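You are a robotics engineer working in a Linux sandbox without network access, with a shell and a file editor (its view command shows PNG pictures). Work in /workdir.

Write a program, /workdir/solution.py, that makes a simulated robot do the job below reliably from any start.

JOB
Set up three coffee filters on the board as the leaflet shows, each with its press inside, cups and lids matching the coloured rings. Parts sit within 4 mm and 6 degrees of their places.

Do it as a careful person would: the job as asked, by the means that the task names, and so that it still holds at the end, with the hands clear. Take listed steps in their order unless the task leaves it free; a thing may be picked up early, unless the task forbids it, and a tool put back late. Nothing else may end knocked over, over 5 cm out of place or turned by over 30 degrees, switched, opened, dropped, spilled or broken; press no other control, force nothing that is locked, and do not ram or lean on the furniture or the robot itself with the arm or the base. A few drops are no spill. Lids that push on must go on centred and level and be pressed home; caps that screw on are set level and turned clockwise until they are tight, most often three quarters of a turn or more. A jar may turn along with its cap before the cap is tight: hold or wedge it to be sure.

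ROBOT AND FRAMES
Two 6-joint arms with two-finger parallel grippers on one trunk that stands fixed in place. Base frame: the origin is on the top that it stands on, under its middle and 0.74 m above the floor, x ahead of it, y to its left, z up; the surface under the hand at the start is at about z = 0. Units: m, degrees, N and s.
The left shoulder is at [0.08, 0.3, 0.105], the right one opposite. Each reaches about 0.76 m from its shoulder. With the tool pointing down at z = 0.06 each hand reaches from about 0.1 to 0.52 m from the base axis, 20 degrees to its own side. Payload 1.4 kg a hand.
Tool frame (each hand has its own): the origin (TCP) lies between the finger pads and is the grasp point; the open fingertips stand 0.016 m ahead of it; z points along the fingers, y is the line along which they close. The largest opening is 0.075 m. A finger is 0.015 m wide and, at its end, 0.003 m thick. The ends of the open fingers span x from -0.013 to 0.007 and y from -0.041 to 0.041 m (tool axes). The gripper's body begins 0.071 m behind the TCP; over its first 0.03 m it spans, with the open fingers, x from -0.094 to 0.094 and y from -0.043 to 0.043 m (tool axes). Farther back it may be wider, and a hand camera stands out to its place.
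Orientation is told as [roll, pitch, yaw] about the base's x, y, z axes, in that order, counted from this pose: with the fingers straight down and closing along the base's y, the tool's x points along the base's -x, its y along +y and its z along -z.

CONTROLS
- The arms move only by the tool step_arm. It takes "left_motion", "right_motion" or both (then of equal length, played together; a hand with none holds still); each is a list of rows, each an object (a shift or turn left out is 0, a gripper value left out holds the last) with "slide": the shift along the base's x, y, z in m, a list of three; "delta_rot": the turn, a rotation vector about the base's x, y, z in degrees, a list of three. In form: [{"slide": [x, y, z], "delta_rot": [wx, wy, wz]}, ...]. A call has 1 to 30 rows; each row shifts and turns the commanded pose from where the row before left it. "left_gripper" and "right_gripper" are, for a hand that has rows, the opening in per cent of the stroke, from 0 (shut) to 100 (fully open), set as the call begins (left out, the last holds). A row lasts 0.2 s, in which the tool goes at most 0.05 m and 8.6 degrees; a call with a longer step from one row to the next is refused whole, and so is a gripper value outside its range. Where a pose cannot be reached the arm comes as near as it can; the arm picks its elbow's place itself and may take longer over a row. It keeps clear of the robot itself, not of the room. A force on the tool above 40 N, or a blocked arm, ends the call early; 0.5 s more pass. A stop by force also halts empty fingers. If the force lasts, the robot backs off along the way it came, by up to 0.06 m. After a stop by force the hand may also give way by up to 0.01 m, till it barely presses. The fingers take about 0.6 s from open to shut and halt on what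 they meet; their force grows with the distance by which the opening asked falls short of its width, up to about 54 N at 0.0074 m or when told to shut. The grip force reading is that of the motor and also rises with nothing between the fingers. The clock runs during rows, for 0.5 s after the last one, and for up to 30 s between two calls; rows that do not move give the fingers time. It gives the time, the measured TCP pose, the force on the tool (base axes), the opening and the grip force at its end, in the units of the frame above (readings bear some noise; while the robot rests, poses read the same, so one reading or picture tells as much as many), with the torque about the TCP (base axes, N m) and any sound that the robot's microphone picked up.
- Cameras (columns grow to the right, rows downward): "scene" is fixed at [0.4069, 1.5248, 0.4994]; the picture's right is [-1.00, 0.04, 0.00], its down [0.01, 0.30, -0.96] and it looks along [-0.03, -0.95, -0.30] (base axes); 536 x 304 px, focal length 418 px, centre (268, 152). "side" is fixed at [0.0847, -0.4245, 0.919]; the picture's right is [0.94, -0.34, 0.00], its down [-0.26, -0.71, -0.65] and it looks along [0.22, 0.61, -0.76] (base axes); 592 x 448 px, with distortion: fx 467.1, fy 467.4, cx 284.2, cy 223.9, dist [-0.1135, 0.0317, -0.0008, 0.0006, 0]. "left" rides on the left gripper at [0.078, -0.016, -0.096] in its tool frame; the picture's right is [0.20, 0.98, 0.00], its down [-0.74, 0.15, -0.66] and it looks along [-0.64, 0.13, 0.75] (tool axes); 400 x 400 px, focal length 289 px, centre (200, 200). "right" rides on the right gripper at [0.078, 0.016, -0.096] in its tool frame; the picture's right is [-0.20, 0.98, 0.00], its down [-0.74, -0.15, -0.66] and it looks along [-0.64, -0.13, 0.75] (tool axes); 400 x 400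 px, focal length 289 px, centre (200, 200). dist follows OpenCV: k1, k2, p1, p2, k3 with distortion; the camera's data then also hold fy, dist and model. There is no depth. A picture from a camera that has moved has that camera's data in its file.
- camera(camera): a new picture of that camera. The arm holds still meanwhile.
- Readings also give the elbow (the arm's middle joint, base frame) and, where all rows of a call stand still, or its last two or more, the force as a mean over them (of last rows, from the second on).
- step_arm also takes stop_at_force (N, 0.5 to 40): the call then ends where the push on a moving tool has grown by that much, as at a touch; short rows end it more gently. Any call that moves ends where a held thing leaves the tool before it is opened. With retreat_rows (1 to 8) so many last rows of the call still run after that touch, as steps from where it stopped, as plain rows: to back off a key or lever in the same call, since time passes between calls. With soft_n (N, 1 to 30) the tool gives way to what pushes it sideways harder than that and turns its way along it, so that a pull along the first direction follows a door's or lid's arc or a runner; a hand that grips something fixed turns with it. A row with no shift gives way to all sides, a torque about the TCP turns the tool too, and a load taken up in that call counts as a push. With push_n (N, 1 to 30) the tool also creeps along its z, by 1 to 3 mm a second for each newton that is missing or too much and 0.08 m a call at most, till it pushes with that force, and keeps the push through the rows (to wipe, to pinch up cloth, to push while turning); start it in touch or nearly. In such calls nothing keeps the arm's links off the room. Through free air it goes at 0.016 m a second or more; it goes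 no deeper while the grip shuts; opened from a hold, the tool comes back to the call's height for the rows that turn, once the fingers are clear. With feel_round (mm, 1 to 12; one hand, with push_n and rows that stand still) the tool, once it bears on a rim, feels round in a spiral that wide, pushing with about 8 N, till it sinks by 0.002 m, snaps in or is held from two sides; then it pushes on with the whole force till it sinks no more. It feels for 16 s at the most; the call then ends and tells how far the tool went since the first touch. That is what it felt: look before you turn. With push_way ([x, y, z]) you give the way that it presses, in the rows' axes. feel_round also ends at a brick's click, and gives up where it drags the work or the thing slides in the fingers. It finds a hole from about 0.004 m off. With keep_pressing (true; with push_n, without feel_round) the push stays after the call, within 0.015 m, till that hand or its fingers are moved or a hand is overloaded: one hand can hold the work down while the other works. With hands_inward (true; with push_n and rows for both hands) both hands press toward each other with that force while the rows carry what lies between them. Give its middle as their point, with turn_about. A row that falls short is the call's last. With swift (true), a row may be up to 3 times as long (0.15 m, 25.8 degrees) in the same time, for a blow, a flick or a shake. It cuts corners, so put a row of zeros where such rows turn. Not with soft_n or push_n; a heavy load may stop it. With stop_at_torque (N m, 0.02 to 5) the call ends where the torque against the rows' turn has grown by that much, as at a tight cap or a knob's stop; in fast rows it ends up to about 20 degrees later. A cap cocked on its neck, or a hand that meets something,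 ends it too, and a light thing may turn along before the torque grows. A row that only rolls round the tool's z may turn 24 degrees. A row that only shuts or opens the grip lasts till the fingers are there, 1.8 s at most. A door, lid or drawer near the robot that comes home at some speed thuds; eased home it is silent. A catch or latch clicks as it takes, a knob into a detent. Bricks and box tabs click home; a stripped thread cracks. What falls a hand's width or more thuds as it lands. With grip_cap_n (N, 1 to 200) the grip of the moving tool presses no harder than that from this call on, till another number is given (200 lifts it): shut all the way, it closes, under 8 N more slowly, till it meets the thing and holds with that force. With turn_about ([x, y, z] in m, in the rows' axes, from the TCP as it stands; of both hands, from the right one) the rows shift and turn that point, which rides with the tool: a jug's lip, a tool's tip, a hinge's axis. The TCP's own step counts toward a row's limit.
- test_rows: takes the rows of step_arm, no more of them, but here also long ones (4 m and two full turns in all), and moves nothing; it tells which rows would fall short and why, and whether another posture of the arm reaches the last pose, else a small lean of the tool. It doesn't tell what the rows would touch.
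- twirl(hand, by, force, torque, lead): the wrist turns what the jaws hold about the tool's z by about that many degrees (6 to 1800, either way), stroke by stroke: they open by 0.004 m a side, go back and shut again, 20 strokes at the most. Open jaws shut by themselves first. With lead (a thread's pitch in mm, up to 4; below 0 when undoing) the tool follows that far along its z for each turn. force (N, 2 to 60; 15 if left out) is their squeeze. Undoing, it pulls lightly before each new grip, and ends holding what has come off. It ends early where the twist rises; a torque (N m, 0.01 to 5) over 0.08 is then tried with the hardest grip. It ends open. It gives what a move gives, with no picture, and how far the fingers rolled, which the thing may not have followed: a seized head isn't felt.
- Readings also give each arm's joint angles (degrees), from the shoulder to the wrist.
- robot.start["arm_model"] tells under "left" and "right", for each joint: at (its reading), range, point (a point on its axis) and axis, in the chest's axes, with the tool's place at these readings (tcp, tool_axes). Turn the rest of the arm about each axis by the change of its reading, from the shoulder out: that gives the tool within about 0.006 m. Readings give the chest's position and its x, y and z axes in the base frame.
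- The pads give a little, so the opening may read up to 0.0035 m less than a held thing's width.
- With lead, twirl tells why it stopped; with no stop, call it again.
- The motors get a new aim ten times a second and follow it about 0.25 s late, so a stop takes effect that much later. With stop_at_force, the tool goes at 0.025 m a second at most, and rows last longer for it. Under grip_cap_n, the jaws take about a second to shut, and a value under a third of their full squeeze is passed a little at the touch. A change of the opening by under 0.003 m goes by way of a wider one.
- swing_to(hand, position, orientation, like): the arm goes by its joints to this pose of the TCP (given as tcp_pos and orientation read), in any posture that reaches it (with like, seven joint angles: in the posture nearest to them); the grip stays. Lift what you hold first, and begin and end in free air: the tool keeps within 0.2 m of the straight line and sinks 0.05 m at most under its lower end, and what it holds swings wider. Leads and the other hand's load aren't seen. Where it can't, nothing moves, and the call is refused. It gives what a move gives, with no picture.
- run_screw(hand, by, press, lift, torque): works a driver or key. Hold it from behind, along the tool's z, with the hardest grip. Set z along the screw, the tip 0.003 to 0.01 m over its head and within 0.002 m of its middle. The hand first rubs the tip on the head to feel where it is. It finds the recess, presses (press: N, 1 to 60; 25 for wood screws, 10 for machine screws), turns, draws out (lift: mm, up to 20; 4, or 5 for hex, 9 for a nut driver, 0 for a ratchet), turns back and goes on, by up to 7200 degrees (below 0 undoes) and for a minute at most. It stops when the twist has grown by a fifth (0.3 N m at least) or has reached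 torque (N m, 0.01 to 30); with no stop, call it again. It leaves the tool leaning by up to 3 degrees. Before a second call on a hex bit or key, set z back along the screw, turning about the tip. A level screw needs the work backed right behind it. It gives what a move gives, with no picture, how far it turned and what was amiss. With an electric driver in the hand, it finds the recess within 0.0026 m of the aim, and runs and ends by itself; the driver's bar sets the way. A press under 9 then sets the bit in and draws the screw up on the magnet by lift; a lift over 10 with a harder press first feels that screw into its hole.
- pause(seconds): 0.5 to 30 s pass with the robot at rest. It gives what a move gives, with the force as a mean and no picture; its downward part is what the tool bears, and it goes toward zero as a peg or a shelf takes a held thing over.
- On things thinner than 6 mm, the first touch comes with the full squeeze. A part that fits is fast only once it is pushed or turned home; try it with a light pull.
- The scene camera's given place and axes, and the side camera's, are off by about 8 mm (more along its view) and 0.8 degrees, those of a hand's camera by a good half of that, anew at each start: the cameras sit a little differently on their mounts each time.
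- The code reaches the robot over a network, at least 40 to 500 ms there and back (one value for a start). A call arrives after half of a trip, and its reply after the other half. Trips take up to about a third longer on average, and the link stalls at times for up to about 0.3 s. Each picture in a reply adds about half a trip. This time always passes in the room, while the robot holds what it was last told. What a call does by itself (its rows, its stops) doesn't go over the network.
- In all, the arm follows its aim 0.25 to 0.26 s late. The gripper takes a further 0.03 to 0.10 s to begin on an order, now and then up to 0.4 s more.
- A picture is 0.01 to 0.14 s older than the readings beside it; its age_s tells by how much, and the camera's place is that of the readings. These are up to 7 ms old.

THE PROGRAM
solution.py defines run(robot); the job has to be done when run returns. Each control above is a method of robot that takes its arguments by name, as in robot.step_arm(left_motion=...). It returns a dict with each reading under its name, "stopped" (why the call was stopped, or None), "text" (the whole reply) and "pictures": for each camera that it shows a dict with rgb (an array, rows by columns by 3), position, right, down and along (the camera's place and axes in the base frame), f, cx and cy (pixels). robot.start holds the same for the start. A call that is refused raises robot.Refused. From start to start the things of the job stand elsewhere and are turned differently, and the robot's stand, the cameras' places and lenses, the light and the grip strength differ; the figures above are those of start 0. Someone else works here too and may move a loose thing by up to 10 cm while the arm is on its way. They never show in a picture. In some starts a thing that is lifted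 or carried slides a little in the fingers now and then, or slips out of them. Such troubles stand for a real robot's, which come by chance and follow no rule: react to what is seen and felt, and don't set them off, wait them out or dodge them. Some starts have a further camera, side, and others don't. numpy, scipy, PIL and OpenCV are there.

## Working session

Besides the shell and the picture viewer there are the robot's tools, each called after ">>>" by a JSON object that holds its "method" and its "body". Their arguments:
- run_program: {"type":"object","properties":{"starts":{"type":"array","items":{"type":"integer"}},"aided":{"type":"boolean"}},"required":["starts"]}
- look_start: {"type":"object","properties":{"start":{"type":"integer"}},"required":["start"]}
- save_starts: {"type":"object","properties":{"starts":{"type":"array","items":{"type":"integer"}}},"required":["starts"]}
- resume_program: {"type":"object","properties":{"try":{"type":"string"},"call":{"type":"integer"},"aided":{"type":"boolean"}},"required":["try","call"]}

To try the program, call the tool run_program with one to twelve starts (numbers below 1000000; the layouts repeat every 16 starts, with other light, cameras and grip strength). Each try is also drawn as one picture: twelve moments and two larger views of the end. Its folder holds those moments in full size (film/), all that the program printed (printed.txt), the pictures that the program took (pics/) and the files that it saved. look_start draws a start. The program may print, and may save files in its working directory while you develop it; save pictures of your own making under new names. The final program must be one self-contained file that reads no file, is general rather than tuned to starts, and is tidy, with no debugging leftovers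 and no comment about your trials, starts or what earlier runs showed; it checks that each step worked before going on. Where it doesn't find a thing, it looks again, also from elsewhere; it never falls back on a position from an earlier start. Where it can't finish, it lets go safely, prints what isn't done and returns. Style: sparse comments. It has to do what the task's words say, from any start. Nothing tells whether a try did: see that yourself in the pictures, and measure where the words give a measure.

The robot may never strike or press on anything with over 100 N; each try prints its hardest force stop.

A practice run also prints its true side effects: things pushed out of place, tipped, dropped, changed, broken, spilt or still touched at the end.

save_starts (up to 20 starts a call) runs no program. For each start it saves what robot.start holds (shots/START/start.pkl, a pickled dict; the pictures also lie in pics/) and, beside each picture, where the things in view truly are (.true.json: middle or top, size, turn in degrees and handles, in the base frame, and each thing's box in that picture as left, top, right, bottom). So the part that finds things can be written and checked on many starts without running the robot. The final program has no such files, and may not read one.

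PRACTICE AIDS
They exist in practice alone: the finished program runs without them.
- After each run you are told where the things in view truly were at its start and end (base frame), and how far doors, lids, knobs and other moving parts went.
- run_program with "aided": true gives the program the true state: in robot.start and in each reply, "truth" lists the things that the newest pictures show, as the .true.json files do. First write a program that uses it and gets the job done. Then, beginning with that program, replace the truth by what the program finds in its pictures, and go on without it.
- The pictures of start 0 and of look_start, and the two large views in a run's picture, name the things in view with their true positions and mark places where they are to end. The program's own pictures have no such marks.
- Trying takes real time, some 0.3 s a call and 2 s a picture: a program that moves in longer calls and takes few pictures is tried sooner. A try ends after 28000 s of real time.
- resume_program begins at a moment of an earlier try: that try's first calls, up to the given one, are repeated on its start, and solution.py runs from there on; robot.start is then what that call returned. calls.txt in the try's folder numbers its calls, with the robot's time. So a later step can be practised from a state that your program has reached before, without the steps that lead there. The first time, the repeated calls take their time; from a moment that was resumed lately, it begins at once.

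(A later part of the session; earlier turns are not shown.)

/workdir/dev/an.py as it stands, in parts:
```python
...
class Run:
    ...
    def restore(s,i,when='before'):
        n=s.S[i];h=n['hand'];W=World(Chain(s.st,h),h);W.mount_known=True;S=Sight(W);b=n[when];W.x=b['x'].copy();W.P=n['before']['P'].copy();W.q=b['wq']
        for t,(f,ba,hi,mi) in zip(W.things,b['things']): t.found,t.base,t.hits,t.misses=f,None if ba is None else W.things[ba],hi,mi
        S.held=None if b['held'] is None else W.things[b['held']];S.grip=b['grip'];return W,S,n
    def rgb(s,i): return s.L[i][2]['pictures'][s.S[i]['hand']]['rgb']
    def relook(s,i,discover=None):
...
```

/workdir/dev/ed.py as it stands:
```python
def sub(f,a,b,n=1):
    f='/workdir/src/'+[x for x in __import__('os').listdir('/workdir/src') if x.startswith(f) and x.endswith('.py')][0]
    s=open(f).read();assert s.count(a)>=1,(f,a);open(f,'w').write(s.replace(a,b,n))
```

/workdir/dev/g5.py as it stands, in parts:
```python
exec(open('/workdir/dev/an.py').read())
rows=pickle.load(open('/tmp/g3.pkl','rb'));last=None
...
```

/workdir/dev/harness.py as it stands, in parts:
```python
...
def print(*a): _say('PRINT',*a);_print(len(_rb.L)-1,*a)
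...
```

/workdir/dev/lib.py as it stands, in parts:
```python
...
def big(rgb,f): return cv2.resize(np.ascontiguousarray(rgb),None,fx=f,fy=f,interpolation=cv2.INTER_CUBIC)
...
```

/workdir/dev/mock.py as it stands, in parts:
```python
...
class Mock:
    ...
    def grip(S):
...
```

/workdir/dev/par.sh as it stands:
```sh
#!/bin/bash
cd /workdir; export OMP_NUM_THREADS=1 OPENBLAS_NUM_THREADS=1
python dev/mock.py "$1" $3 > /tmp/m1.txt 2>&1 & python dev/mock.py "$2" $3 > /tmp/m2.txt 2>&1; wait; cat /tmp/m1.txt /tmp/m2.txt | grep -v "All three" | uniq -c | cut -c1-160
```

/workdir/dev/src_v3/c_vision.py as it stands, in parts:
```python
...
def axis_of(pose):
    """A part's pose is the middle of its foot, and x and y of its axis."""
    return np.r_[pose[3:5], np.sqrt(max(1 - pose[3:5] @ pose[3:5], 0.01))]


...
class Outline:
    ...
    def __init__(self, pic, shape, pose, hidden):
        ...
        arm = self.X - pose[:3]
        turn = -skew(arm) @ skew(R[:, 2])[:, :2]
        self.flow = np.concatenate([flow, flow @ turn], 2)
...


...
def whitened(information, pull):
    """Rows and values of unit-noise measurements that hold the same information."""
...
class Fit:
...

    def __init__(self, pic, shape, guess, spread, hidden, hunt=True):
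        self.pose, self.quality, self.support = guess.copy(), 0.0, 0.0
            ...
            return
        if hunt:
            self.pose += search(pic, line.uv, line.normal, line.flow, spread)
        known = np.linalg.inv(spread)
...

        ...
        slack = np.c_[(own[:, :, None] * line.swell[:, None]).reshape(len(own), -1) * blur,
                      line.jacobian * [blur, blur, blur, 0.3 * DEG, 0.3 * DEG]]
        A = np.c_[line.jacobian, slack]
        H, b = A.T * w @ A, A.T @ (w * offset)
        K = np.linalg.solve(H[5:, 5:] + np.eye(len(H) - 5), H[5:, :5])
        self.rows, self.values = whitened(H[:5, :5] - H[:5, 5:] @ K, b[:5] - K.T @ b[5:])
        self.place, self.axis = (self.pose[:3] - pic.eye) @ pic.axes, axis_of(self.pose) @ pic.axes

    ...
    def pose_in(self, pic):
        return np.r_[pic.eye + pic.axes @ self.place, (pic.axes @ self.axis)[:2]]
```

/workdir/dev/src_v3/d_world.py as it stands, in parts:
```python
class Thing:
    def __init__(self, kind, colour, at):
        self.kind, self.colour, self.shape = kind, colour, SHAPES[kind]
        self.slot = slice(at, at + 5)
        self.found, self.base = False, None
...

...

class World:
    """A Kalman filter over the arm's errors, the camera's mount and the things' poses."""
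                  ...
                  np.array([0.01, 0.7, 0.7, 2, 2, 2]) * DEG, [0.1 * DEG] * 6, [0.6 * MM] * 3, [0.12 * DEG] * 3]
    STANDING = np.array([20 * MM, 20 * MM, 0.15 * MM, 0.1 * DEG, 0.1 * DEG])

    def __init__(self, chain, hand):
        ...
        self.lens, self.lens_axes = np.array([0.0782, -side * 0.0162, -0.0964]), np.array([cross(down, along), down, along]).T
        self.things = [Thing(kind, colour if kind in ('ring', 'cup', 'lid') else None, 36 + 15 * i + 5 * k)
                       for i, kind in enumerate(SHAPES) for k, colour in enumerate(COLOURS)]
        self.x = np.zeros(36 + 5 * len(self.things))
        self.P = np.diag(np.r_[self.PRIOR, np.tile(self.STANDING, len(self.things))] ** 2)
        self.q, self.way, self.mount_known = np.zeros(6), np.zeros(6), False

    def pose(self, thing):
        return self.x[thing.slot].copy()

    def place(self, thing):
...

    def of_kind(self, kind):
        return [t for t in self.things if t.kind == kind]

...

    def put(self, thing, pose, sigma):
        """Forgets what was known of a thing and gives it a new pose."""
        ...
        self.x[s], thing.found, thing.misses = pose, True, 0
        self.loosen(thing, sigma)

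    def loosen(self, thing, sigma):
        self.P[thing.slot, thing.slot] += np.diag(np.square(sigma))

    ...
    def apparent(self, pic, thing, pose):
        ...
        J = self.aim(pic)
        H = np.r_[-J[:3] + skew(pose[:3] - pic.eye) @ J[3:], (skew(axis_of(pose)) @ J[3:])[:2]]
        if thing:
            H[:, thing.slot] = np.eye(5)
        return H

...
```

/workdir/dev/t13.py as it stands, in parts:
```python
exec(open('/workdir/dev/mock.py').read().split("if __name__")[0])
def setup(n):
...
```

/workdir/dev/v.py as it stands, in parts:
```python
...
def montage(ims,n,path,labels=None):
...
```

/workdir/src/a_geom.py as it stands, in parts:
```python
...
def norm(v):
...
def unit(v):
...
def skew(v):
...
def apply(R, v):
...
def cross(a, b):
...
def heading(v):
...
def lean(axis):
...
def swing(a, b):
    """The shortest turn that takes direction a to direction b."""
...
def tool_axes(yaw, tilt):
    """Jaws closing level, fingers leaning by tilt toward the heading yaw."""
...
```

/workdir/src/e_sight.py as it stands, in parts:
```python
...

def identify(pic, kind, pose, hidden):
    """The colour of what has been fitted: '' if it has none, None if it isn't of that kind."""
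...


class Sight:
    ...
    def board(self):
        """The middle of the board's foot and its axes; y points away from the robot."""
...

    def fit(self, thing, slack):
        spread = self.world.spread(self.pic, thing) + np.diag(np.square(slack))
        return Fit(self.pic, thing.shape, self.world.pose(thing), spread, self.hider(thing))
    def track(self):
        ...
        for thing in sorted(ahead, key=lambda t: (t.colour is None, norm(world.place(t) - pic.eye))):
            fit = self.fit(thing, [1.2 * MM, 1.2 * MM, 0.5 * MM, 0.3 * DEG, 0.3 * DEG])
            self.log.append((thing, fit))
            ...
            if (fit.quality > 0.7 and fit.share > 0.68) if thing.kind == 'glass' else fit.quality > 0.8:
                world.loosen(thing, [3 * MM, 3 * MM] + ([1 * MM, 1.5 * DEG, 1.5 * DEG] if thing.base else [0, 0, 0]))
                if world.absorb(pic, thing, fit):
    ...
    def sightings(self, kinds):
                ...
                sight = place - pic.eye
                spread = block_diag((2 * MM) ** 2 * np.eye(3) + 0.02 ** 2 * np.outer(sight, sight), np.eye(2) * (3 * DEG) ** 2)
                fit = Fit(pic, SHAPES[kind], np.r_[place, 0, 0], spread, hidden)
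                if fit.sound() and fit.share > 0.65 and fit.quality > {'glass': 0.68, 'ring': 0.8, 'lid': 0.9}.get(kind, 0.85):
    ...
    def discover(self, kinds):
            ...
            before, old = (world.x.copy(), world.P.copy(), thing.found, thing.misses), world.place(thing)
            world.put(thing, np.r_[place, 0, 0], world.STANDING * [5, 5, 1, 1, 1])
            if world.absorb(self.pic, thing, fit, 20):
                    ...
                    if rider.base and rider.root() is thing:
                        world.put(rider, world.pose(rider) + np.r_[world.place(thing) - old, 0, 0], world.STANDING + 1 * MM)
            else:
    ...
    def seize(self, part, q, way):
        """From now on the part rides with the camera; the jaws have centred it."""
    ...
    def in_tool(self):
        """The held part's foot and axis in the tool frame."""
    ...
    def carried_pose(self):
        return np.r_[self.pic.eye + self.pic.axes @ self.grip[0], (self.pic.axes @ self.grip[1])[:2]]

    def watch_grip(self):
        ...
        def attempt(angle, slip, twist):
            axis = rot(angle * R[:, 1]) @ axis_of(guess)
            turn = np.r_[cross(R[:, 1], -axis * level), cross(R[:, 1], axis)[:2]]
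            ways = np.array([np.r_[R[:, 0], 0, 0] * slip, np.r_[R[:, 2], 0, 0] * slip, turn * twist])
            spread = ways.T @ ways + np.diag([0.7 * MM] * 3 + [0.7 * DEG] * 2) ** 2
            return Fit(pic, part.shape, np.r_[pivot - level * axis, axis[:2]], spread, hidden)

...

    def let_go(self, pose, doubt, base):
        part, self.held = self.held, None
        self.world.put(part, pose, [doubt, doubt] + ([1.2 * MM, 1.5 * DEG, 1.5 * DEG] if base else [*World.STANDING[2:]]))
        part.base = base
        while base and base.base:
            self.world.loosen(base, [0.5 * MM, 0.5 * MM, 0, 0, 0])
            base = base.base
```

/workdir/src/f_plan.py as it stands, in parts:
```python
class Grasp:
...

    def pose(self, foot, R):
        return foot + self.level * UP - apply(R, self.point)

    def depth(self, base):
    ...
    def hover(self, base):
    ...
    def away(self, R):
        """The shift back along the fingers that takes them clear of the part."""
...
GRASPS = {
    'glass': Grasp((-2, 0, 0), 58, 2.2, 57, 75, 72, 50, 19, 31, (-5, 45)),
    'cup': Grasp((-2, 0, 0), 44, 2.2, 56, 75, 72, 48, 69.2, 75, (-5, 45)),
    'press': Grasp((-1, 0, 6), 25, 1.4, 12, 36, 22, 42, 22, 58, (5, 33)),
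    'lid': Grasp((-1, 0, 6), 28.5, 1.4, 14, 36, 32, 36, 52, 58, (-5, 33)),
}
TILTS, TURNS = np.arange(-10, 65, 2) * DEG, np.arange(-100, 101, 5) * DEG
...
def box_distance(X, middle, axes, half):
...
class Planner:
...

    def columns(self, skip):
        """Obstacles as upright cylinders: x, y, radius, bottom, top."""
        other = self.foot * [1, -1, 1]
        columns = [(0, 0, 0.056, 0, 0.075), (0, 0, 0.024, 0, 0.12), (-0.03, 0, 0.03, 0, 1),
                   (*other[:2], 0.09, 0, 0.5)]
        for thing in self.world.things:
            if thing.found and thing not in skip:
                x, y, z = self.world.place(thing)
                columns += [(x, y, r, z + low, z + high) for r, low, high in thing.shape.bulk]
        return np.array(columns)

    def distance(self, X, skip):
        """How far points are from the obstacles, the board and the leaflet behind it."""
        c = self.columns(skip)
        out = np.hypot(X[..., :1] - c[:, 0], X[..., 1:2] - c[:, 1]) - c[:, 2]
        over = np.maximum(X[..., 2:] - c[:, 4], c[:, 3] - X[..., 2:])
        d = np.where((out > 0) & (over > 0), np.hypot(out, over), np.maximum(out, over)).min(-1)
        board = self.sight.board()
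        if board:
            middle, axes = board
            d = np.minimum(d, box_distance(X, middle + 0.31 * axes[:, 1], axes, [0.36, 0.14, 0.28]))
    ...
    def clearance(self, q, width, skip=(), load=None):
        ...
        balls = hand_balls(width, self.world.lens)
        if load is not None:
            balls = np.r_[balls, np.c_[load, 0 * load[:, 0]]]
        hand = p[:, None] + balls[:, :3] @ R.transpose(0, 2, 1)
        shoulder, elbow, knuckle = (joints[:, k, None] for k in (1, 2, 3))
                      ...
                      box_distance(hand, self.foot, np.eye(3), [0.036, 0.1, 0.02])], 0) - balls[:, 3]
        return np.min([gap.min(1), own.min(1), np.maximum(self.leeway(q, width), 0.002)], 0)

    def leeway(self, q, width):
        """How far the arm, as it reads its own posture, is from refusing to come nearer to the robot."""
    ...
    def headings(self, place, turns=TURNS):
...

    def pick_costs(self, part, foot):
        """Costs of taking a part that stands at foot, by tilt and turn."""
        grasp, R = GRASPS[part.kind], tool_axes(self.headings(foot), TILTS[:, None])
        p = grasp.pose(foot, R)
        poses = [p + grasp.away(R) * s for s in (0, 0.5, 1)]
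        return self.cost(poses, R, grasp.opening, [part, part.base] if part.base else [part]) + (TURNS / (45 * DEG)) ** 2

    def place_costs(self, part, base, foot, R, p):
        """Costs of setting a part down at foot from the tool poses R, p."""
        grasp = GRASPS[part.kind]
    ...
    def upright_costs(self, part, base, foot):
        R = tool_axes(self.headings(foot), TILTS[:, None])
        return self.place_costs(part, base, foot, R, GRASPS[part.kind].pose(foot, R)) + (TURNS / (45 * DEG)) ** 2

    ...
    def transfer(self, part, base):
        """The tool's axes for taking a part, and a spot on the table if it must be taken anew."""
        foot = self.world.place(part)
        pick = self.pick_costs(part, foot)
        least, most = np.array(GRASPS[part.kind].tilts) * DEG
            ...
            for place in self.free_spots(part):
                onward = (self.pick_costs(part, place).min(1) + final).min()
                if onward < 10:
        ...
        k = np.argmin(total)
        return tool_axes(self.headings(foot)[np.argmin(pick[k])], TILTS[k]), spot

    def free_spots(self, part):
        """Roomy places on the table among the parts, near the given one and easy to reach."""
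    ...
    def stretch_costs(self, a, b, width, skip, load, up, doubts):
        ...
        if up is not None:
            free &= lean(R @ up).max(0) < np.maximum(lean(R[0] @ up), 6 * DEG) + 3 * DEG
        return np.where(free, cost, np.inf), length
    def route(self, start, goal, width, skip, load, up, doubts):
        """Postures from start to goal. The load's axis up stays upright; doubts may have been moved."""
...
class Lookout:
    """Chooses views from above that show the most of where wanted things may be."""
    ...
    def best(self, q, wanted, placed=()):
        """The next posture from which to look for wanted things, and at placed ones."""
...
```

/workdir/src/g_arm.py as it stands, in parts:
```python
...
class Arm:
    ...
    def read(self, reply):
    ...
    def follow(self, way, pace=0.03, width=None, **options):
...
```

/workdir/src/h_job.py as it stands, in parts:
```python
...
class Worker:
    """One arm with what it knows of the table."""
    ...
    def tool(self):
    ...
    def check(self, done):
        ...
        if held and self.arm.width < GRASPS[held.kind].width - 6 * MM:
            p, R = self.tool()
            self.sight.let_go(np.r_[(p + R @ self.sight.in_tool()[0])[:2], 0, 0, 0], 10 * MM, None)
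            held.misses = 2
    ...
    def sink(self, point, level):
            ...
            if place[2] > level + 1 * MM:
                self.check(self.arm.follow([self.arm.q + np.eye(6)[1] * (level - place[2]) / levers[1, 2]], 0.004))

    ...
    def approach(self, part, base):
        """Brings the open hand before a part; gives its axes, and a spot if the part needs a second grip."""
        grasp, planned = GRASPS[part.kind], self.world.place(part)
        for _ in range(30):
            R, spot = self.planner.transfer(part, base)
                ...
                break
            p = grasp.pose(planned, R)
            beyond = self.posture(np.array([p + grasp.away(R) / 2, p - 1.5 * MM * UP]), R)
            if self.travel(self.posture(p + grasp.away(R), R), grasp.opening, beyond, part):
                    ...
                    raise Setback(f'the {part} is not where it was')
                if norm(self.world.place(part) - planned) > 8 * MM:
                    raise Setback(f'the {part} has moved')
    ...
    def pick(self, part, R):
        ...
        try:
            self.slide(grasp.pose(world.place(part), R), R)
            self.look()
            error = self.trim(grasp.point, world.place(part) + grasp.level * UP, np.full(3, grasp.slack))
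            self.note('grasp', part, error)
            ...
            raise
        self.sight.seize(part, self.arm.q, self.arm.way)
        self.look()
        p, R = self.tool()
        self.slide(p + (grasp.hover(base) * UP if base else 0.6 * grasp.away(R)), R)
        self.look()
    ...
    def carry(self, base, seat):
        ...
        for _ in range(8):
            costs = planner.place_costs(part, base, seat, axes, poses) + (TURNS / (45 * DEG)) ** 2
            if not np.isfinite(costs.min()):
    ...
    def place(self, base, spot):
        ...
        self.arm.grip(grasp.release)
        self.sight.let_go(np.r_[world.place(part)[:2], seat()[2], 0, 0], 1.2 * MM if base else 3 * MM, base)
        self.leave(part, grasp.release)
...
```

```bash
cd /workdir && rm -rf dev/src_v4 && cp -r src dev/src_v4 && cat > /tmp/e.py <<'E'
exec(open('/workdir/dev/ed.py').read())
# vision
sub('c','''    """A part's pose is the middle of its foot, and x and y of its axis."""
    return np.r_[pose[3:5], np.sqrt(max(1 - pose[3:5] @ pose[3:5], 0.01))]
''','''    """A part's pose is the middle of its foot and the direction of its axis."""
    return unit(pose[3:])


def upright(foot):
    return np.r_[foot, UP]


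def doubt(aside, high, tilt):
    """The covariance of a pose, from mm and degrees."""
    return np.diag([aside * MM, aside * MM, high * MM] + [tilt * DEG] * 3) ** 2
''')
sub('c',"skew(R[:, 2])[:, :2]","skew(R[:, 2])")
sub('c',"line.jacobian * [blur, blur, blur, 0.3 * DEG, 0.3 * DEG]]","line.jacobian * np.repeat([blur, 0.3 * DEG], 3)]")
sub('c',"np.linalg.solve(H[5:, 5:] + np.eye(len(H) - 5), H[5:, :5])","np.linalg.solve(H[6:, 6:] + np.eye(len(H) - 6), H[6:, :6])")
sub('c',"whitened(H[:5, :5] - H[:5, 5:] @ K, b[:5] - K.T @ b[5:])","whitened(H[:6, :6] - H[:6, 6:] @ K, b[:6] - K.T @ b[6:])")
sub('c',"(pic.axes @ self.axis)[:2]]","pic.axes @ self.axis]")
sub('c',"hidden, hunt=True):","hidden):")
sub('c',"""        if hunt:
            self.pose += search""","""        self.pose += search""")
# world
sub('d',"slice(at, at + 5)","slice(at, at + 6)")
sub('d',"    STANDING = np.array([20 * MM, 20 * MM, 0.15 * MM, 0.1 * DEG, 0.1 * DEG])\n","")
sub('d',"36 + 15 * i + 5 * k","36 + 18 * i + 6 * k")
sub('d',"""        self.x = np.zeros(36 + 5 * len(self.things))
        self.P = np.diag(np.r_[self.PRIOR, np.tile(self.STANDING, len(self.things))] ** 2)
""","""        self.x = np.r_[0 * self.PRIOR, np.tile(upright(np.zeros(3)), len(self.things))]
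        self.P = block_diag(np.diag(self.PRIOR ** 2), *[standing(20)] * len(self.things))
""")
sub('d',"class World:",'''def standing(aside):
    return doubt(aside, 0.15, 0.1)


class World:''')
sub('d',"thing, pose, sigma):","thing, pose, spread):")
sub('d',"self.loosen(thing, sigma)","self.loosen(thing, spread)")
sub('d',"""    def loosen(self, thing, sigma):
        self.P[thing.slot, thing.slot] += np.diag(np.square(sigma))""","""    def loosen(self, thing, spread):
        self.P[thing.slot, thing.slot] += spread""")
sub('d',"(skew(axis_of(pose)) @ J[3:])[:2]]","skew(axis_of(pose)) @ J[3:]]")
sub('d',"np.eye(5)","np.eye(6)")
sub('d',"""        return self.x[thing.slot].copy()
""","""        return np.r_[self.x[thing.slot][:3], axis_of(self.x[thing.slot])]
""")
sub('d',"""    def of_kind(""","""    def axis(self, thing):
        return self.pose(thing)[3:]

    def of_kind(""")
# sight
sub('e',"self.world.spread(self.pic, thing) + np.diag(np.square(slack))","self.world.spread(self.pic, thing) + doubt(1.2, 0.5, 0.3)")
sub('e',"def fit(self, thing, slack):","def fit(self, thing):")
sub('e',"self.fit(thing, [1.2 * MM, 1.2 * MM, 0.5 * MM, 0.3 * DEG, 0.3 * DEG])","self.fit(thing)")
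sub('e',"[3 * MM, 3 * MM] + ([1 * MM, 1.5 * DEG, 1.5 * DEG] if thing.base else [0, 0, 0]))","doubt(3, 1, 1.5) if thing.base else doubt(3, 0, 0))")
sub('e',"""block_diag((2 * MM) ** 2 * np.eye(3) + 0.02 ** 2 * np.outer(sight, sight), np.eye(2) * (3 * DEG) ** 2)
                fit = Fit(pic, SHAPES[kind], np.r_[place, 0, 0], spread, hidden)""","""doubt(2, 2, 3) + block_diag(0.02 ** 2 * np.outer(sight, sight), np.zeros((3, 3)))
                fit = Fit(pic, SHAPES[kind], upright(place), spread, hidden)""")
sub('e',"world.put(thing, np.r_[place, 0, 0], world.STANDING * [5, 5, 1, 1, 1])","world.put(thing, upright(place), standing(100))")
sub('e',"world.put(rider, world.pose(rider) + np.r_[world.place(thing) - old, 0, 0], world.STANDING + 1 * MM)","world.put(rider, upright(world.place(rider) + world.place(thing) - old), doubt(20, 1, 0.2))")
sub('e',"(self.pic.axes @ self.grip[1])[:2]]","self.pic.axes @ self.grip[1]]")
sub('e',"""cross(R[:, 1], axis)[:2]]
            ways = np.array([np.r_[R[:, 0], 0, 0] * slip, np.r_[R[:, 2], 0, 0] * slip, turn * twist])
            spread = ways.T @ ways + np.diag([0.7 * MM] * 3 + [0.7 * DEG] * 2) ** 2
            return Fit(pic, part.shape, np.r_[pivot - level * axis, axis[:2]], spread, hidden)""","""cross(R[:, 1], axis)]
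            ways = np.array([np.r_[R[:, 0], 0, 0, 0] * slip, np.r_[R[:, 2], 0, 0, 0] * slip, turn * twist])
            return Fit(pic, part.shape, np.r_[pivot - level * axis, axis], ways.T @ ways + doubt(0.7, 0.7, 0.7), hidden)""")
sub('e',"""    def let_go(self, pose, doubt, base):
        part, self.held = self.held, None
        self.world.put(part, pose, [doubt, doubt] + ([1.2 * MM, 1.5 * DEG, 1.5 * DEG] if base else [*World.STANDING[2:]]))""","""    def let_go(self, foot, base):
        part, self.held = self.held, None
        self.world.put(part, upright(foot), doubt(1.2, 1.2, 1.5) if base else standing(3))""")
sub('e',"[0.5 * MM, 0.5 * MM, 0, 0, 0])","doubt(0.5, 0, 0))")
# job
sub('h',"self.sight.let_go(np.r_[(p + R @ self.sight.in_tool()[0])[:2], 0, 0, 0], 10 * MM, None)","self.sight.let_go((p + R @ self.sight.in_tool()[0]) * [1, 1, 0], None)")
sub('h',"self.sight.let_go(np.r_[world.place(part)[:2], seat()[2], 0, 0], 1.2 * MM if base else 3 * MM, base)","self.sight.let_go(np.r_[world.place(part)[:2], seat()[2]], base)")
import re
for f in ('h_job','e_sight','f_plan'):
    p=f'/workdir/src/{f}.py';s=open(p).read();s=re.sub(r'axis_of\(((?:self\.)?world)\.pose\((\w+)\)\)',r'\1.axis(\2)',s);open(p,'w').write(s)
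E
python /tmp/e.py; grep -n "STANDING\|, 0, 0\]" src/*.py dev/mock.py | cut -c1-170; cat dev/mock.py
```

```text
src/e_sight.py:223:            ways = np.array([np.r_[R[:, 0], 0, 0, 0] * slip, np.r_[R[:, 2], 0, 0, 0] * slip, turn * twist])
src/h_job.py:93:            self.check(self.arm.follow([self.arm.q + np.r_[step, 0, 0, 0]], 0.005))
dev/mock.py:82:                if o: th=min(o,key=lambda x:norm(W.place(x)-t[2]) if x.found else 0.12);W.put(th,np.r_[t[2],0,0],W.STANDING);th.hits=1;S.seen[th]=None
exec(open('/workdir/dev/lib.py').read())
import json,traceback
BOARDS={11:((0.428,-0.18),-45),7:((0.385,0.209),-135),9:((0.428,-0.18),-45)}
def layout(s):
    T={}
    for f in glob.glob(f'/workdir/shots/{s}/pics/*.true.json')+glob.glob(f'/workdir/shots/{(s+16)%32}/pics/*.true.json'):
        for t in json.load(open(f))['things']: T[(t['name'],tuple(t['centre']))]=t
    return list(T.values())
class Mock:
    class Refused(Exception): pass
    def __init__(s,n,seed=0,trouble=0):
        s.start=pickle.load(open(f'/workdir/shots/{n}/start.pkl','rb'));s.rng=np.random.default_rng(seed);s.trouble=trouble
        T=layout(n);s.things=[[k,c,p] for k,c,p in true_things(T)]
        if n%16 in BOARDS and not any(t[0]=='ring' for t in s.things): c,y=BOARDS[n%16];s.things+=[['ring',None,np.r_[c,0]+0.105*i*np.array([np.cos(y*DEG),np.sin(y*DEG),0])] for i in(-1,0,1)]
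        rings=[t for t in s.things if t[0]=='ring'][:3];s.things=[t for t in s.things if t[0]!='ring']+rings
        s.ok=len(s.things)==15
        for t,c in zip(rings,COLOURS): t[1]=c
        s.ch={h:Chain(s.start,h) for h in('left','right')};s.cmd={h:read_pose(s.start,h) for h in s.ch};s.q={h:s.ch[h].inverse(*s.cmd[h])[0] for h in s.ch}
        s.w={h:0.075 for h in s.ch};s.held=None;s.calls=0;s.t=0;s.mingap=9
    def guard(s,h,q):
        if not hasattr(s,'P'): s.P={x:Planner(World(s.ch[x],x),None) for x in s.ch}
        return s.P[h].leeway(q[None],s.w[h] if s.w[h]>0.02 else 0.02)[0]<0.0025 or s.ch[h].room(q)<0
    def reply(s,text='',**k):
        r=dict(stopped=None,text=text,time_s=s.t,pictures=s.start['pictures'],**k)
        for h in s.ch:
            p,R=s.ch[h].forward(s.q[h])[:2];r[h+'_tcp_pos']=p;r[h+'_orientation']=Rotation.from_matrix(R@TOOL_DOWN).as_euler('xyz',degrees=True);r[h+'_gripper_width']=s.w[h];r[h+'_wrist_force']=[0,0,0];r[h+'_joint angles']=[0]*7
        s.calls+=1;return r
    def camera(s,camera): return s.reply()
    def swing_to(s,hand,position,orientation,like):
        c=read_pose({hand+'_tcp_pos':position,hand+'_orientation':orientation},hand)
        if s.guard(hand,s.ch[hand].inverse(*c)[0]): raise s.Refused('no')
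        s.cmd[hand]=c;return s.reply()
    def walk(s,k):
        h='left' if 'left_motion' in k else 'right';p,R=s.cmd[h];assert 0<len(k[h+'_motion'])<=30;out=[]
        for row in k[h+'_motion']: p=p+row['slide'];R=rot(np.array(row['delta_rot'])*DEG)@R;out.append((p,R,s.ch[h].inverse(p,R)[0]))
        return h,out
    def test_rows(s,**k):
        h,o=s.walk(k);bad=[str(i+1) for i,x in enumerate(o) if s.guard(h,x[2])]
        s.refusals=getattr(s,'refusals',0)+bool(bad)
        return s.reply('hand would fall short: row '+', '.join(bad)+' (row' if bad else 'every row is in reach')
    def step_arm(s,**k):
        h,o=s.walk(k);s.t+=0.2*len(o)+0.8
        for row in k[h+'_motion']:
            if norm(np.array(row['slide']))>0.05 or norm(np.array(row['delta_rot']))>8.6: raise s.Refused('row too long')
        if h+'_gripper' in k:
            w=k[h+'_gripper']*0.00075;p,R=s.ch[h].forward(s.q[h])[:2]
            if s.held and w>0.005:
                s.held=None
            if not s.held:
                s.w[h]=w
                for t in s.things:
                    if t[0] in GRASPS and w==0 and norm(GRASPS[t[0]].pose(t[2],R)-p)<0.006: s.held=(t,(t[2]-p)@R,UP@R);s.w[h]=GRASPS[t[0]].width
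        for p,R,q in o:
            if s.guard(h,q): s.cmd[h]=s.ch[h].forward(s.q[h])[:2];return s.reply('out of reach')
            s.cmd[h]=p,R;s.q[h]=np.clip(s.q[h],q-0.3*DEG,q+0.4*DEG)
            if s.held: p,R=s.ch[h].forward(s.q[h])[:2];s.held[0][2]=p+R@s.held[1]
        if s.held and s.rng.random()<s.trouble*0.02 and len(o)>6:
            t=s.held[0];t[2]=s.free(t,t[2]);s.held=None;s.w[h]=0;print('  (slip)');s.cmd[h]=s.ch[h].forward(s.q[h])[:2];return dict(s.reply(),stopped='left the tool')
        if not s.held and s.rng.random()<s.trouble*0.03:
            c=[t for t in s.things if t[0]!='ring' and t[2][2]<0.002]
            if c: t=c[s.rng.integers(len(c))];t[2]=s.free(t,t[2]);print('  (moved',t[0],t[1],')')
        return s.reply()
    def free(s,t,at):
        for i in range(2000):
            p=at*[1,1,0]+s.rng.uniform(-1,1,3)*[0.07,0.07,0]*(1+i/500)
            if all(norm((p-o[2])[:2])>0.09 for o in s.things if o is not t) and 0.15<min(norm(p-c.foot) for c in s.ch.values())<0.64 and norm(p)>0.11: return p
def patch(M):
    def vis(S,t): return S.pic.inside(t[2]+0.03*UP) and norm(t[2]-S.pic.eye)<0.7
    def track(S):
        W=S.world
        for th in W.things:
            if th.found and th is not S.held and S.pic.inside(W.place(th)+0.03*UP):
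                c=[t for t in M.things if t[0]==th.kind and t[1]==th.colour and norm(t[2]-W.place(th))<0.01]
                if c: W.x[th.slot]=np.r_[c[0][2],0,0];th.hits+=1;th.misses=0;S.seen[th]=None
                else: th.misses+=1
        if S.held: W.x[S.held.slot]=S.carried_pose()
    def discover(S,kinds):
        W=S.world
        for t in M.things:
            if vis(S,t) and t[2][2]<0.003 and S.plausible(t[2]):
                o=[x for x in W.of_kind(t[0]) if x.colour==t[1] and x not in S.seen and not x.base and (not x.found or x.misses)]
                if o: th=min(o,key=lambda x:norm(W.place(x)-t[2]) if x.found else 0.12);W.put(th,np.r_[t[2],0,0],W.STANDING);th.hits=1;S.seen[th]=None
    def grip(S):
        if M.held: lens,A=S.world.mount();S.grip=((M.held[1]-lens)@A,M.held[2]@A);S.seen[S.held]=None;S.world.x[S.held.slot]=S.carried_pose()
    pic=Picture(M.start['pictures']['left'])
    def take(S,data,q,way,width): S.pic,S.hulls,S.seen,S.log=pic,hand_hulls(width),{},[];S.world.advance(q,way);S.world.aim(pic)
    Sight.track,Sight.discover,Sight.watch_grip,Sight.take=track,discover,grip,take
if __name__=='__main__':
    for n in eval(sys.argv[1]):
        M=Mock(n,n,float(sys.argv[2]) if len(sys.argv)>2 else 0)
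        if not M.ok: print(n,'incomplete',len(M.things));continue
        patch(M);t0=time.time()
        if len(sys.argv)>3: Worker.note=lambda s,*a:print(M.calls,*[(x*1000).round(1) if isinstance(x,np.ndarray) else x for x in a])
        try: run(M)
        except Exception: print(traceback.format_exc()[-900:])
        print(n,'calls',M.calls,'t %.0f'%M.t,'cpu %.0f'%(time.time()-t0),'refusals',M.refusals,flush=True)
```

```bash
cd /workdir && cat dev/build.sh; cat > /tmp/e.py <<'E'
exec(open('/workdir/dev/ed.py').read())
s=open('/workdir/src/f_plan.py').read()
a=s.index('    def columns');b=s.index('        board = self.sight.board()\n        if board:\n            middle, axes = board')
s=s[:a]+'''    def columns(self, skip):
        """Obstacles as cylinders: pose, radius, bottom, top."""
        trunk, other = upright(np.zeros(3)), upright(self.foot * [1, -1, 1])
        columns = [(*trunk, 0.056, 0, 0.075), (*trunk, 0.024, 0, 0.12), (*upright(-0.03 * EX), 0.03, 0, 1), (*other, 0.09, 0, 0.5)]
        for thing in self.world.things:
            if thing.found and thing not in skip:
                columns += [(*self.world.pose(thing), *bulk) for bulk in thing.shape.bulk]
        return np.array(columns)

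    def distance(self, X, skip):
        """How far points are from the obstacles, the board and the leaflet behind it."""
        c = self.columns(skip)
        foot, axis, (radius, bottom, top) = c[:, :3], c[:, 3:6], c[:, 6:].T
        along = X @ axis.T - dot(foot, axis)
        out = np.sqrt(abs(dot(X, X)[..., None] - 2 * X @ foot.T + dot(foot, foot) - along ** 2)) - radius
        over = np.maximum(along - top, bottom - along)
        d = np.where((out > 0) & (over > 0), np.hypot(out, over), np.maximum(out, over)).min(-1)
'''+s[b:]
open('/workdir/src/f_plan.py','w').write(s)
sub('f',"""        return np.min([gap.min(1), own.min(1),""","""        if load is not None:
            own = np.c_[own, self.mount_distance(hand[:, -len(load):])]
        return np.min([gap.min(1), own.min(1),""")
sub('f',"""    def leeway(""",'''    def mount_distance(self, X):
        """How far points are from the space over the arm's base plate, where a load would catch."""
        return box_distance(X, self.foot, np.eye(3), [0.03, 0.112, 0.06])

    def lift(self, part, R):
        """The shift that takes a part off the table, and out from beside the base plate."""
        foot = self.world.place(part)
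        crowding = part.shape.radius + 0.012 - self.mount_distance(foot)
        if crowding < -0.015:
            return 0.6 * GRASPS[part.kind].away(R)
        return 0.014 * UP + unit((foot - self.foot) * [1, 1, 0]) * max(crowding, 0)

    def leeway(''')
sub('f',"""    def pose(self, foot, R):
        return foot + self.level * UP - apply(R, self.point)
""","""    def target(self, pose):
        return pose[:3] + self.level * pose[3:]

    def tcp(self, pose, R):
        return self.target(pose) - apply(R, self.point)
""")
sub('f','''    def pick_costs(self, part, foot):
        """Costs of taking a part that stands at foot, by tilt and turn."""
        grasp, R = GRASPS[part.kind], tool_axes(self.headings(foot), TILTS[:, None])
        p = grasp.pose(foot, R)
''','''    def grips(self, pose):
        """The tool's axes for holding a part, by tilt from the part's axis and turn round it."""
        return swing(UP, pose[3:]) @ tool_axes(self.headings(pose[:3]), TILTS[:, None])

    def pick_costs(self, part, pose):
        grasp, R = GRASPS[part.kind], self.grips(pose)
        p = grasp.tcp(pose, R)
''')
sub('f',"""        R = tool_axes(self.headings(foot), TILTS[:, None])
        return self.place_costs(part, base, foot, R, GRASPS[part.kind].pose(foot, R))""","""        R = self.grips(upright(foot))
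        return self.place_costs(part, base, R, GRASPS[part.kind].tcp(upright(foot), R))""")
sub('f','''    def place_costs(self, part, base, foot, R, p):
        """Costs of setting a part down at foot from the tool poses R, p."""''','''    def place_costs(self, part, base, R, p):
        """Costs of setting a part down from the tool poses R, p."""''')
sub('f',"""        foot = self.world.place(part)
        pick = self.pick_costs(part, foot)""","""        pose = self.world.pose(part)
        pick = self.pick_costs(part, pose)""")
sub('f',"self.pick_costs(part, place)","self.pick_costs(part, upright(place))")
sub('f',"tool_axes(self.headings(foot)[np.argmin(pick[k])], TILTS[k]), spot","self.grips(pose)[k, np.argmin(pick[k])], spot")
sub('f',"""            free &= lean(R @ up).max(0) < np.maximum(lean(R[0] @ up), 6 * DEG) + 3 * DEG""","""            leans = lean(R @ up)
            free &= leans.max(0) < leans[[0, -1]].max(0, initial=6 * DEG) + 3 * DEG""")
sub('h',"GRASPS[part.kind], self.world.place(part)\n        for _ in range(30)","GRASPS[part.kind], self.world.pose(part)\n        for _ in range(30)")
sub('h',"grasp.pose(planned, R)","grasp.tcp(planned, R)")
sub('h',"norm(self.world.place(part) - planned) > 8 * MM","norm((self.world.pose(part) - planned) * np.repeat([1, 0.07], 3)) > 8 * MM")
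sub('h',"grasp.pose(world.place(part), R), R)","grasp.tcp(world.pose(part), R), R)")
sub('h',"world.place(part) + grasp.level * UP, np.full","grasp.target(world.pose(part)), np.full")
sub('h',"if base else 0.6 * grasp.away(R)), R)","if base else self.planner.lift(part, R)), R)")
sub('h',"place_costs(part, base, seat, axes, poses)","place_costs(part, base, axes, poses)")
s=open('/workdir/dev/mock.py').read()
s=s.replace("GRASPS[t[0]].pose(t[2],R)","GRASPS[t[0]].tcp(upright(t[2]),R)").replace("np.r_[c[0][2],0,0]","upright(c[0][2])").replace("np.r_[t[2],0,0],W.STANDING","upright(t[2]),standing(20)")
open('/workdir/dev/mock.py','w').write(s)
s=open('/workdir/dev/an.py').read()
s=s.replace("W.q=b['wq']\n","""W.q=b['wq']
        if len(W.x)==111:
            k=np.r_[np.arange(36),[36+6*j+m for j in range(15) for m in range(5)]];x=np.ones(126);x[k]=W.x;P=np.eye(126)*1e-6;P[np.ix_(k,k)]=W.P;W.x,W.P=x,P
""")
open('/workdir/dev/an.py','w').write(s)
E
python /tmp/e.py; timeout 400 dev/par.sh "[15,14,2]" "[12,5,13]" 0; cat > /tmp/x.py <<'E'
exec(open('/workdir/dev/an.py').read())
r=Run('018_start47')
for i in sorted(r.S)[3:110:9]:
    W,S=r.relook(i);a=r.S[i]['after']['x'];d=W.x[36:].reshape(15,6)[:,:3]-a[36:].reshape(15,5)[:,:3]
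    print(i,len(S.seen),sum(f[4] for f in r.S[i]['fits']),'%.2f'%(abs(d).max()*1000),end=' | ')
E
python /tmp/x.py
```

```text
#!/bin/bash
cd /workdir; cat src/*.py dev/harness.py $@ > solution.py; python -m py_compile solution.py && wc -l solution.py
      1 15 calls 279 t 414 cpu 30 refusals 0
      1 14 calls 277 t 407 cpu 30 refusals 0
      2 the arm was stopped
      1 2 calls 296 t 431 cpu 43 refusals 0
      1 12 calls 298 t 437 cpu 37 refusals 0
      1 5 calls 301 t 440 cpu 38 refusals 0
      1 13 calls 286 t 421 cpu 42 refusals 0
13 7 7 0.00 | 37 1 1 0.00 | 61 2 2 0.00 | 84 1 1 0.00 | 111 10 10 0.01 | 136 2 2 0.00 | 157 2 2 0.00 | 180 3 3 0.01 | 205 4 4 0.01 | 230 2 2 0.00 | 257 4 4 0.00 | 286 4 4 0.00 | 
```

```bash
cd /workdir && cat > /tmp/e.py <<'E'
exec(open('/workdir/dev/ed.py').read())
sub('f','''    def lift(self, part, R):
        """The shift that takes a part off the table, and out from beside the base plate."""
        foot = self.world.place(part)
        crowding = part.shape.radius + 0.012 - self.mount_distance(foot)
        if crowding < -0.015:
            return 0.6 * GRASPS[part.kind].away(R)
        return 0.014 * UP + unit((foot - self.foot) * [1, 1, 0]) * max(crowding, 0)
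''','''    def lift(self, part, foot, R):
        """The shift that takes a part out of its seat, off the table, or out from beside the base plate."""
        grasp, crowding = GRASPS[part.kind], part.shape.radius + 0.008 - self.mount_distance(foot)
        if foot[2] > 0.015:
            return grasp.hover(part.base) * UP
        if crowding > -0.012:
            return 0.014 * UP + unit((foot - self.foot) * [1, 1, 0]) * max(crowding, 0)
        return 0.6 * grasp.away(R)
''')
sub('f',"poses = [p + grasp.away(R) * s for s in (0, 0.5, 1)]","poses = [p, p + self.lift(part, pose[:3], R), p + grasp.away(R)]")
sub('h',"""        p, R = self.tool()
        self.slide(p + (grasp.hover(base) * UP if base else self.planner.lift(part, R)), R)""","""        self.slide(self.tool()[0] + lift, self.tool()[1])""")
sub('h',"""        self.sight.seize(part,""","""        lift = self.planner.lift(part, world.place(part), R)
        self.sight.seize(part,""")
sub('h',"np.array([p + grasp.away(R) / 2, p - 1.5 * MM * UP])","np.array([p + grasp.away(R) / 2, p - 1.5 * MM * UP, p + self.planner.lift(part, planned[:3], R)])")
E
python /tmp/e.py; timeout 500 dev/par.sh "[2,3,7,8,0]" "[10,9,6,1,15]" 0
```

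```text
      1 2 calls 282 t 416 cpu 37 refusals 0
      1 3 calls 282 t 418 cpu 39 refusals 0
      1 7 calls 279 t 417 cpu 36 refusals 0
      1 8 calls 298 t 437 cpu 47 refusals 0
      1 0 calls 279 t 413 cpu 38 refusals 0
      1 10 calls 284 t 428 cpu 36 refusals 0
      1 9 calls 300 t 436 cpu 43 refusals 0
      1 6 calls 302 t 441 cpu 41 refusals 0
      1 1 calls 277 t 408 cpu 39 refusals 0
      1 15 calls 279 t 418 cpu 39 refusals 0
```

```bash
cd /workdir && cat > dev/drop.py <<'E'

def _work(self):
    self.survey();W=self.world;rng=np.random.default_rng(int(abs(self.arm.q[0])*1e5)%1000)
    mid,ax=self.sight.board()
    order=[W.of_kind(k)[i] for i in (1,0,2) for k in GRASPS]
    for n,part in enumerate(order[:8]):
        try:
            self.recover()
            R,spot=self.approach(part,W.of_kind('ring')[1] if part.kind!='lid' else W.of_kind('ring')[1])
            home=W.place(part);self.pick(part,R)
            if n<4:
                to=mid+ax@np.array([(n-1.5)*0.095,rng.choice([-1,1])*rng.uniform(0.05,0.075),0]);z=0.09;tilt=0
            else:
                to=home;z=0.06;tilt=1
                if norm(home-self.arm.chain.foot)<0.26 or norm(home-self.arm.chain.foot)>0.55: to=self.planner.free_spots(part)[0]
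            f,u=self.sight.in_tool();t0=np.arctan2(-u[0],-u[2])
            R=tool_axes(heading(to-self.arm.chain.foot),60*DEG if tilt and t0<40*DEG else 0 if tilt else t0)
            q=self.posture(to+(z+0.03*tilt)*UP-R@f,R)
            way=self.planner.route(self.arm.q,q,0.06,[part],None,None,[])
            self.arm.follow(way or [q],0.03)
            self.arm.grip(0.075);self.sight.let_go(to,None)
            self.arm.follow([self.posture(self.tool()[0]+0.1*UP,self.tool()[1])],0.03)
            part.hits=9;part.misses=-99
            print('dropped',part,to)
        except Setback as e: print(e)
    lookout=Lookout(self.planner)
    for k in range(2):
      for part in order[:8]:
        self.travel(lookout.best(self.arm.q,[],[part]),0);self.look()
Worker.work=_work
E
dev/build.sh dev/drop.py
```

```text
1729 solution.py
```

>>> {"method": "run_program", "body": {"starts": [2,5], "aided": true}}

```text
start 2: the program ran to its end; ended at 438 s after 184 calls; force stops 0; side effects: none; picture: runs/020_start2/film.png
truly, at the start (base frame, m): milk glass middle [0.345, 0.504, 0.038], turned -164.0 degrees; red filter cup middle [0.073, 0.067, 0.029], turned -137.0 degrees; filter press middle [0.305, 0.351, 0.014], turned -143.0 degrees; red filter lid middle [0.181, 0.229, 0.014], turned -121.0 degrees; milk glass middle [0.256, 0.006, 0.038], turned -138.0 degrees; gold filter cup middle [0.542, 0.495, 0.029], turned -117.0 degrees; filter press middle [0.288, 0.27, 0.014], turned -137.0 degrees; gold filter lid middle [0.106, 0.175, 0.014], turned -140.0 degrees; milk glass middle [0.556, 0.359, 0.038], turned -142.0 degrees; green filter cup middle [0.143, -0.065, 0.029], turned -139.0 degrees; filter press middle [0.382, 0.378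, 0.014], turned -121.0 degrees; green filter lid middle [0.441, 0.435, 0.014], turned -142.0 degrees; coffee board middle [0.385, 0.209, 0.016], turned -135.0 degrees; condensed milk tin middle [0.364, -0.421, 0.043], turned -117.0 degrees; roast coffee tin middle [0.293, -0.491, 0.043], turned -113.0 degrees; leaflet middle [0.566, -0.049, 0.133], turned -136.0 degrees
truly, at the end (base frame, m): milk glass middle [0.345, 0.504, 0.038], turned -164.0 degrees; red filter cup middle [0.231, -0.014, 0.029], turned -68.0 degrees; filter press middle [0.305, 0.351, 0.014], turned -143.0 degrees; red filter lid middle [0.614, 0.543, 0.014], turned -99.0 degrees; milk glass middle [0.601, 0.189, 0.028], turned -130.0 degrees; gold filter cup middle [0.406, 0.292, 0.06], turned -135.0 degrees; filter press middle [0.287, 0.275, 0.014], turned -138.0 degrees; gold filter lid middle [0.397, -0.01, 0.015], turned -135.0 degrees; milk glass middle [0.571, 0.363, 0.038], turned -125.0 degrees; green filter cup middle [0.143, -0.065, 0.029], turned -139.0 degrees; filter press middle [0.293, 0.24, 0.013], turned -104.0 degrees; green filter lid middle [0.441, 0.435, 0.014], turned -142.0 degrees; roast coffee tin middle [0.293, -0.491, 0.043], turned -113.0 degrees; condensed milk tin middle [0.364, -0.421, 0.043], turned -117.0 degrees; coffee board middle [0.385, 0.209, 0.016], turned -135.0 degrees; peppercorn tin middle [0.032, -0.753, 0.043], turned -157.0 degrees
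37 dropped glass [ 5.26669056e-01  2.63375119e-01 -5.22913498e-06]
49 dropped gold cup [ 3.76647417e-01  2.79556647e-01 -5.22913498e-06]
61 dropped press [ 3.02563318e-01  2.19332420e-01 -5.22913498e-06]
73 dropped gold lid [ 3.16486246e-01  7.05585340e-02 -5.22913498e-06]
86 dropped glass [ 5.49553315e-01  3.62407639e-01 -3.10082499e-05]
99 dropped red cup [0.2  0.04 0.  ]
102 the press is not where it was
136 dropped red lid [0.54 0.52 0.  ]
184 Not done: glass on the red ring, glass on the gold ring, glass on the green ring, cup on the red ring, cup on the gold ring, cup on the green ring, press on the red ring, press on the gold ring, press on the green ring, lid on the red ring, lid on the gold ring, lid on the green ring

start 5: the program ran to its end; ended at 326 s after 170 calls; force stops 0; side effects: none; picture: runs/020_start5/film.png
truly, at the start (base frame, m): milk glass middle [0.088, -0.127, 0.038], turned -41.0 degrees; red filter cup middle [0.555, -0.509, 0.029], turned -13.0 degrees; filter press middle [0.286, -0.265, 0.014], turned -38.0 degrees; red filter lid middle [0.36, -0.375, 0.014], turned -27.0 degrees; milk glass middle [0.603, -0.322, 0.038], turned -66.0 degrees; gold filter cup middle [0.135, 0.044, 0.029], turned -37.0 degrees; filter press middle [0.386, -0.287, 0.014], turned -41.0 degrees; gold filter lid middle [0.474, -0.416, 0.014], turned -50.0 degrees; milk glass middle [0.292, -0.004, 0.038], turned -29.0 degrees; green filter cup middle [0.699, -0.427, 0.029], turned -34.0 degrees; filter press middle [0.224, -0.219, 0.014], turned -24.0 degrees; green filter lid middle [0.198, -0.048, 0.014], turned -48.0 degrees; leaflet middle [0.571, 0.152, 0.133], turned -58.0 degrees; coffee board middle [0.428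, -0.18, 0.016], turned -45.0 degrees
truly, at the end (base frame, m): milk glass middle [0.088, -0.127, 0.038], turned -41.0 degrees; red filter cup middle [0.555, -0.511, 0.029], turned -13.0 degrees; filter press middle [0.417, -0.283, 0.013], turned -86.0 degrees; red filter lid middle [0.506, -0.408, 0.014], turned -28.0 degrees; milk glass middle [0.603, -0.322, 0.038], turned -66.0 degrees; gold filter cup middle [0.334, -0.208, 0.043], turned -85.0 degrees; filter press middle [0.372, -0.297, 0.014], turned -39.0 degrees; gold filter lid middle [0.58, -0.224, 0.028], turned -33.0 degrees; milk glass middle [0.431, 0.025, 0.028], turned -45.0 degrees; green filter cup middle [0.699, -0.427, 0.029], turned -34.0 degrees; filter press middle [0.224, -0.219, 0.014], turned -24.0 degrees; green filter lid middle [0.198, -0.048, 0.014], turned -48.0 degrees; coffee board middle [0.428, -0.18, 0.016], turned -45.0 degrees; lamp oil bottle middle [0.074, 0.781, 0.103], turned -23.0 degrees
41 dropped glass [ 3.76352635e-01 -3.35630178e-02  3.85658610e-06]
54 dropped gold cup [ 3.53808501e-01 -1.90925268e-01  3.85658610e-06]
68 dropped press [ 4.22667478e-01 -2.56408262e-01  3.85658610e-06]
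84 dropped gold lid [ 5.85706323e-01 -2.27220780e-01  3.85658610e-06]
94 the arm was stopped
104 the arm was stopped
107 the arm was stopped
121 dropped red lid [ 3.65572875e-01 -3.71059056e-01 -5.05545731e-05]
170 Not done: glass on the red ring, glass on the gold ring, glass on the green ring, cup on the red ring, cup on the gold ring, cup on the green ring, press on the red ring, press on the gold ring, press on the green ring, lid on the red ring, lid on the gold ring, lid on the green ring
```

```bash
cd /workdir && cat > /tmp/x.py <<'E'
exec(open('/workdir/dev/an.py').read())
ims=[];lab=[]
for name in ('020_start2','020_start5'):
    r=Run(name);I=sorted(r.S)[-8:];T={}
    for i in I:
        for t in r.L[i][2]['truth']:
            if t['tilt']>2 or t['foot_top_z'][0]>0.004: T[(t['name'],tuple(t['centre']))]=t['tilt']
    print(name,I,T)
    ims+=[big(r.rgb(i),1) for i in I[:4]];lab+=I[:4]
montage(ims,4,'view/a.png',lab)
E
python /tmp/x.py; grep -E "STOP|REFUSED" runs/020_start5/notes.txt | cut -c1-200 | head -5
```

```text
020_start2 [163, 166, 169, 172, 175, 178, 181, 184] {('milk glass', (0.601, 0.189, 0.028)): 85, ('gold filter cup', (0.406, 0.292, 0.06)): 0, ('gold filter lid', (0.397, -0.01, 0.015)): 140, ('filter press', (0.293, 0.24, 0.013)): 125}
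020_start5 [149, 152, 155, 158, 161, 164, 167, 170] {('filter press', (0.417, -0.283, 0.013)): 125, ('gold filter cup', (0.334, -0.208, 0.043)): 42, ('gold filter lid', (0.58, -0.224, 0.028)): 50, ('milk glass', (0.431, 0.025, 0.028)): 85}
106 t232 STOP stopped in row 26 (right hand): the arm was blocked; the commanded pose is now the measured one []
```

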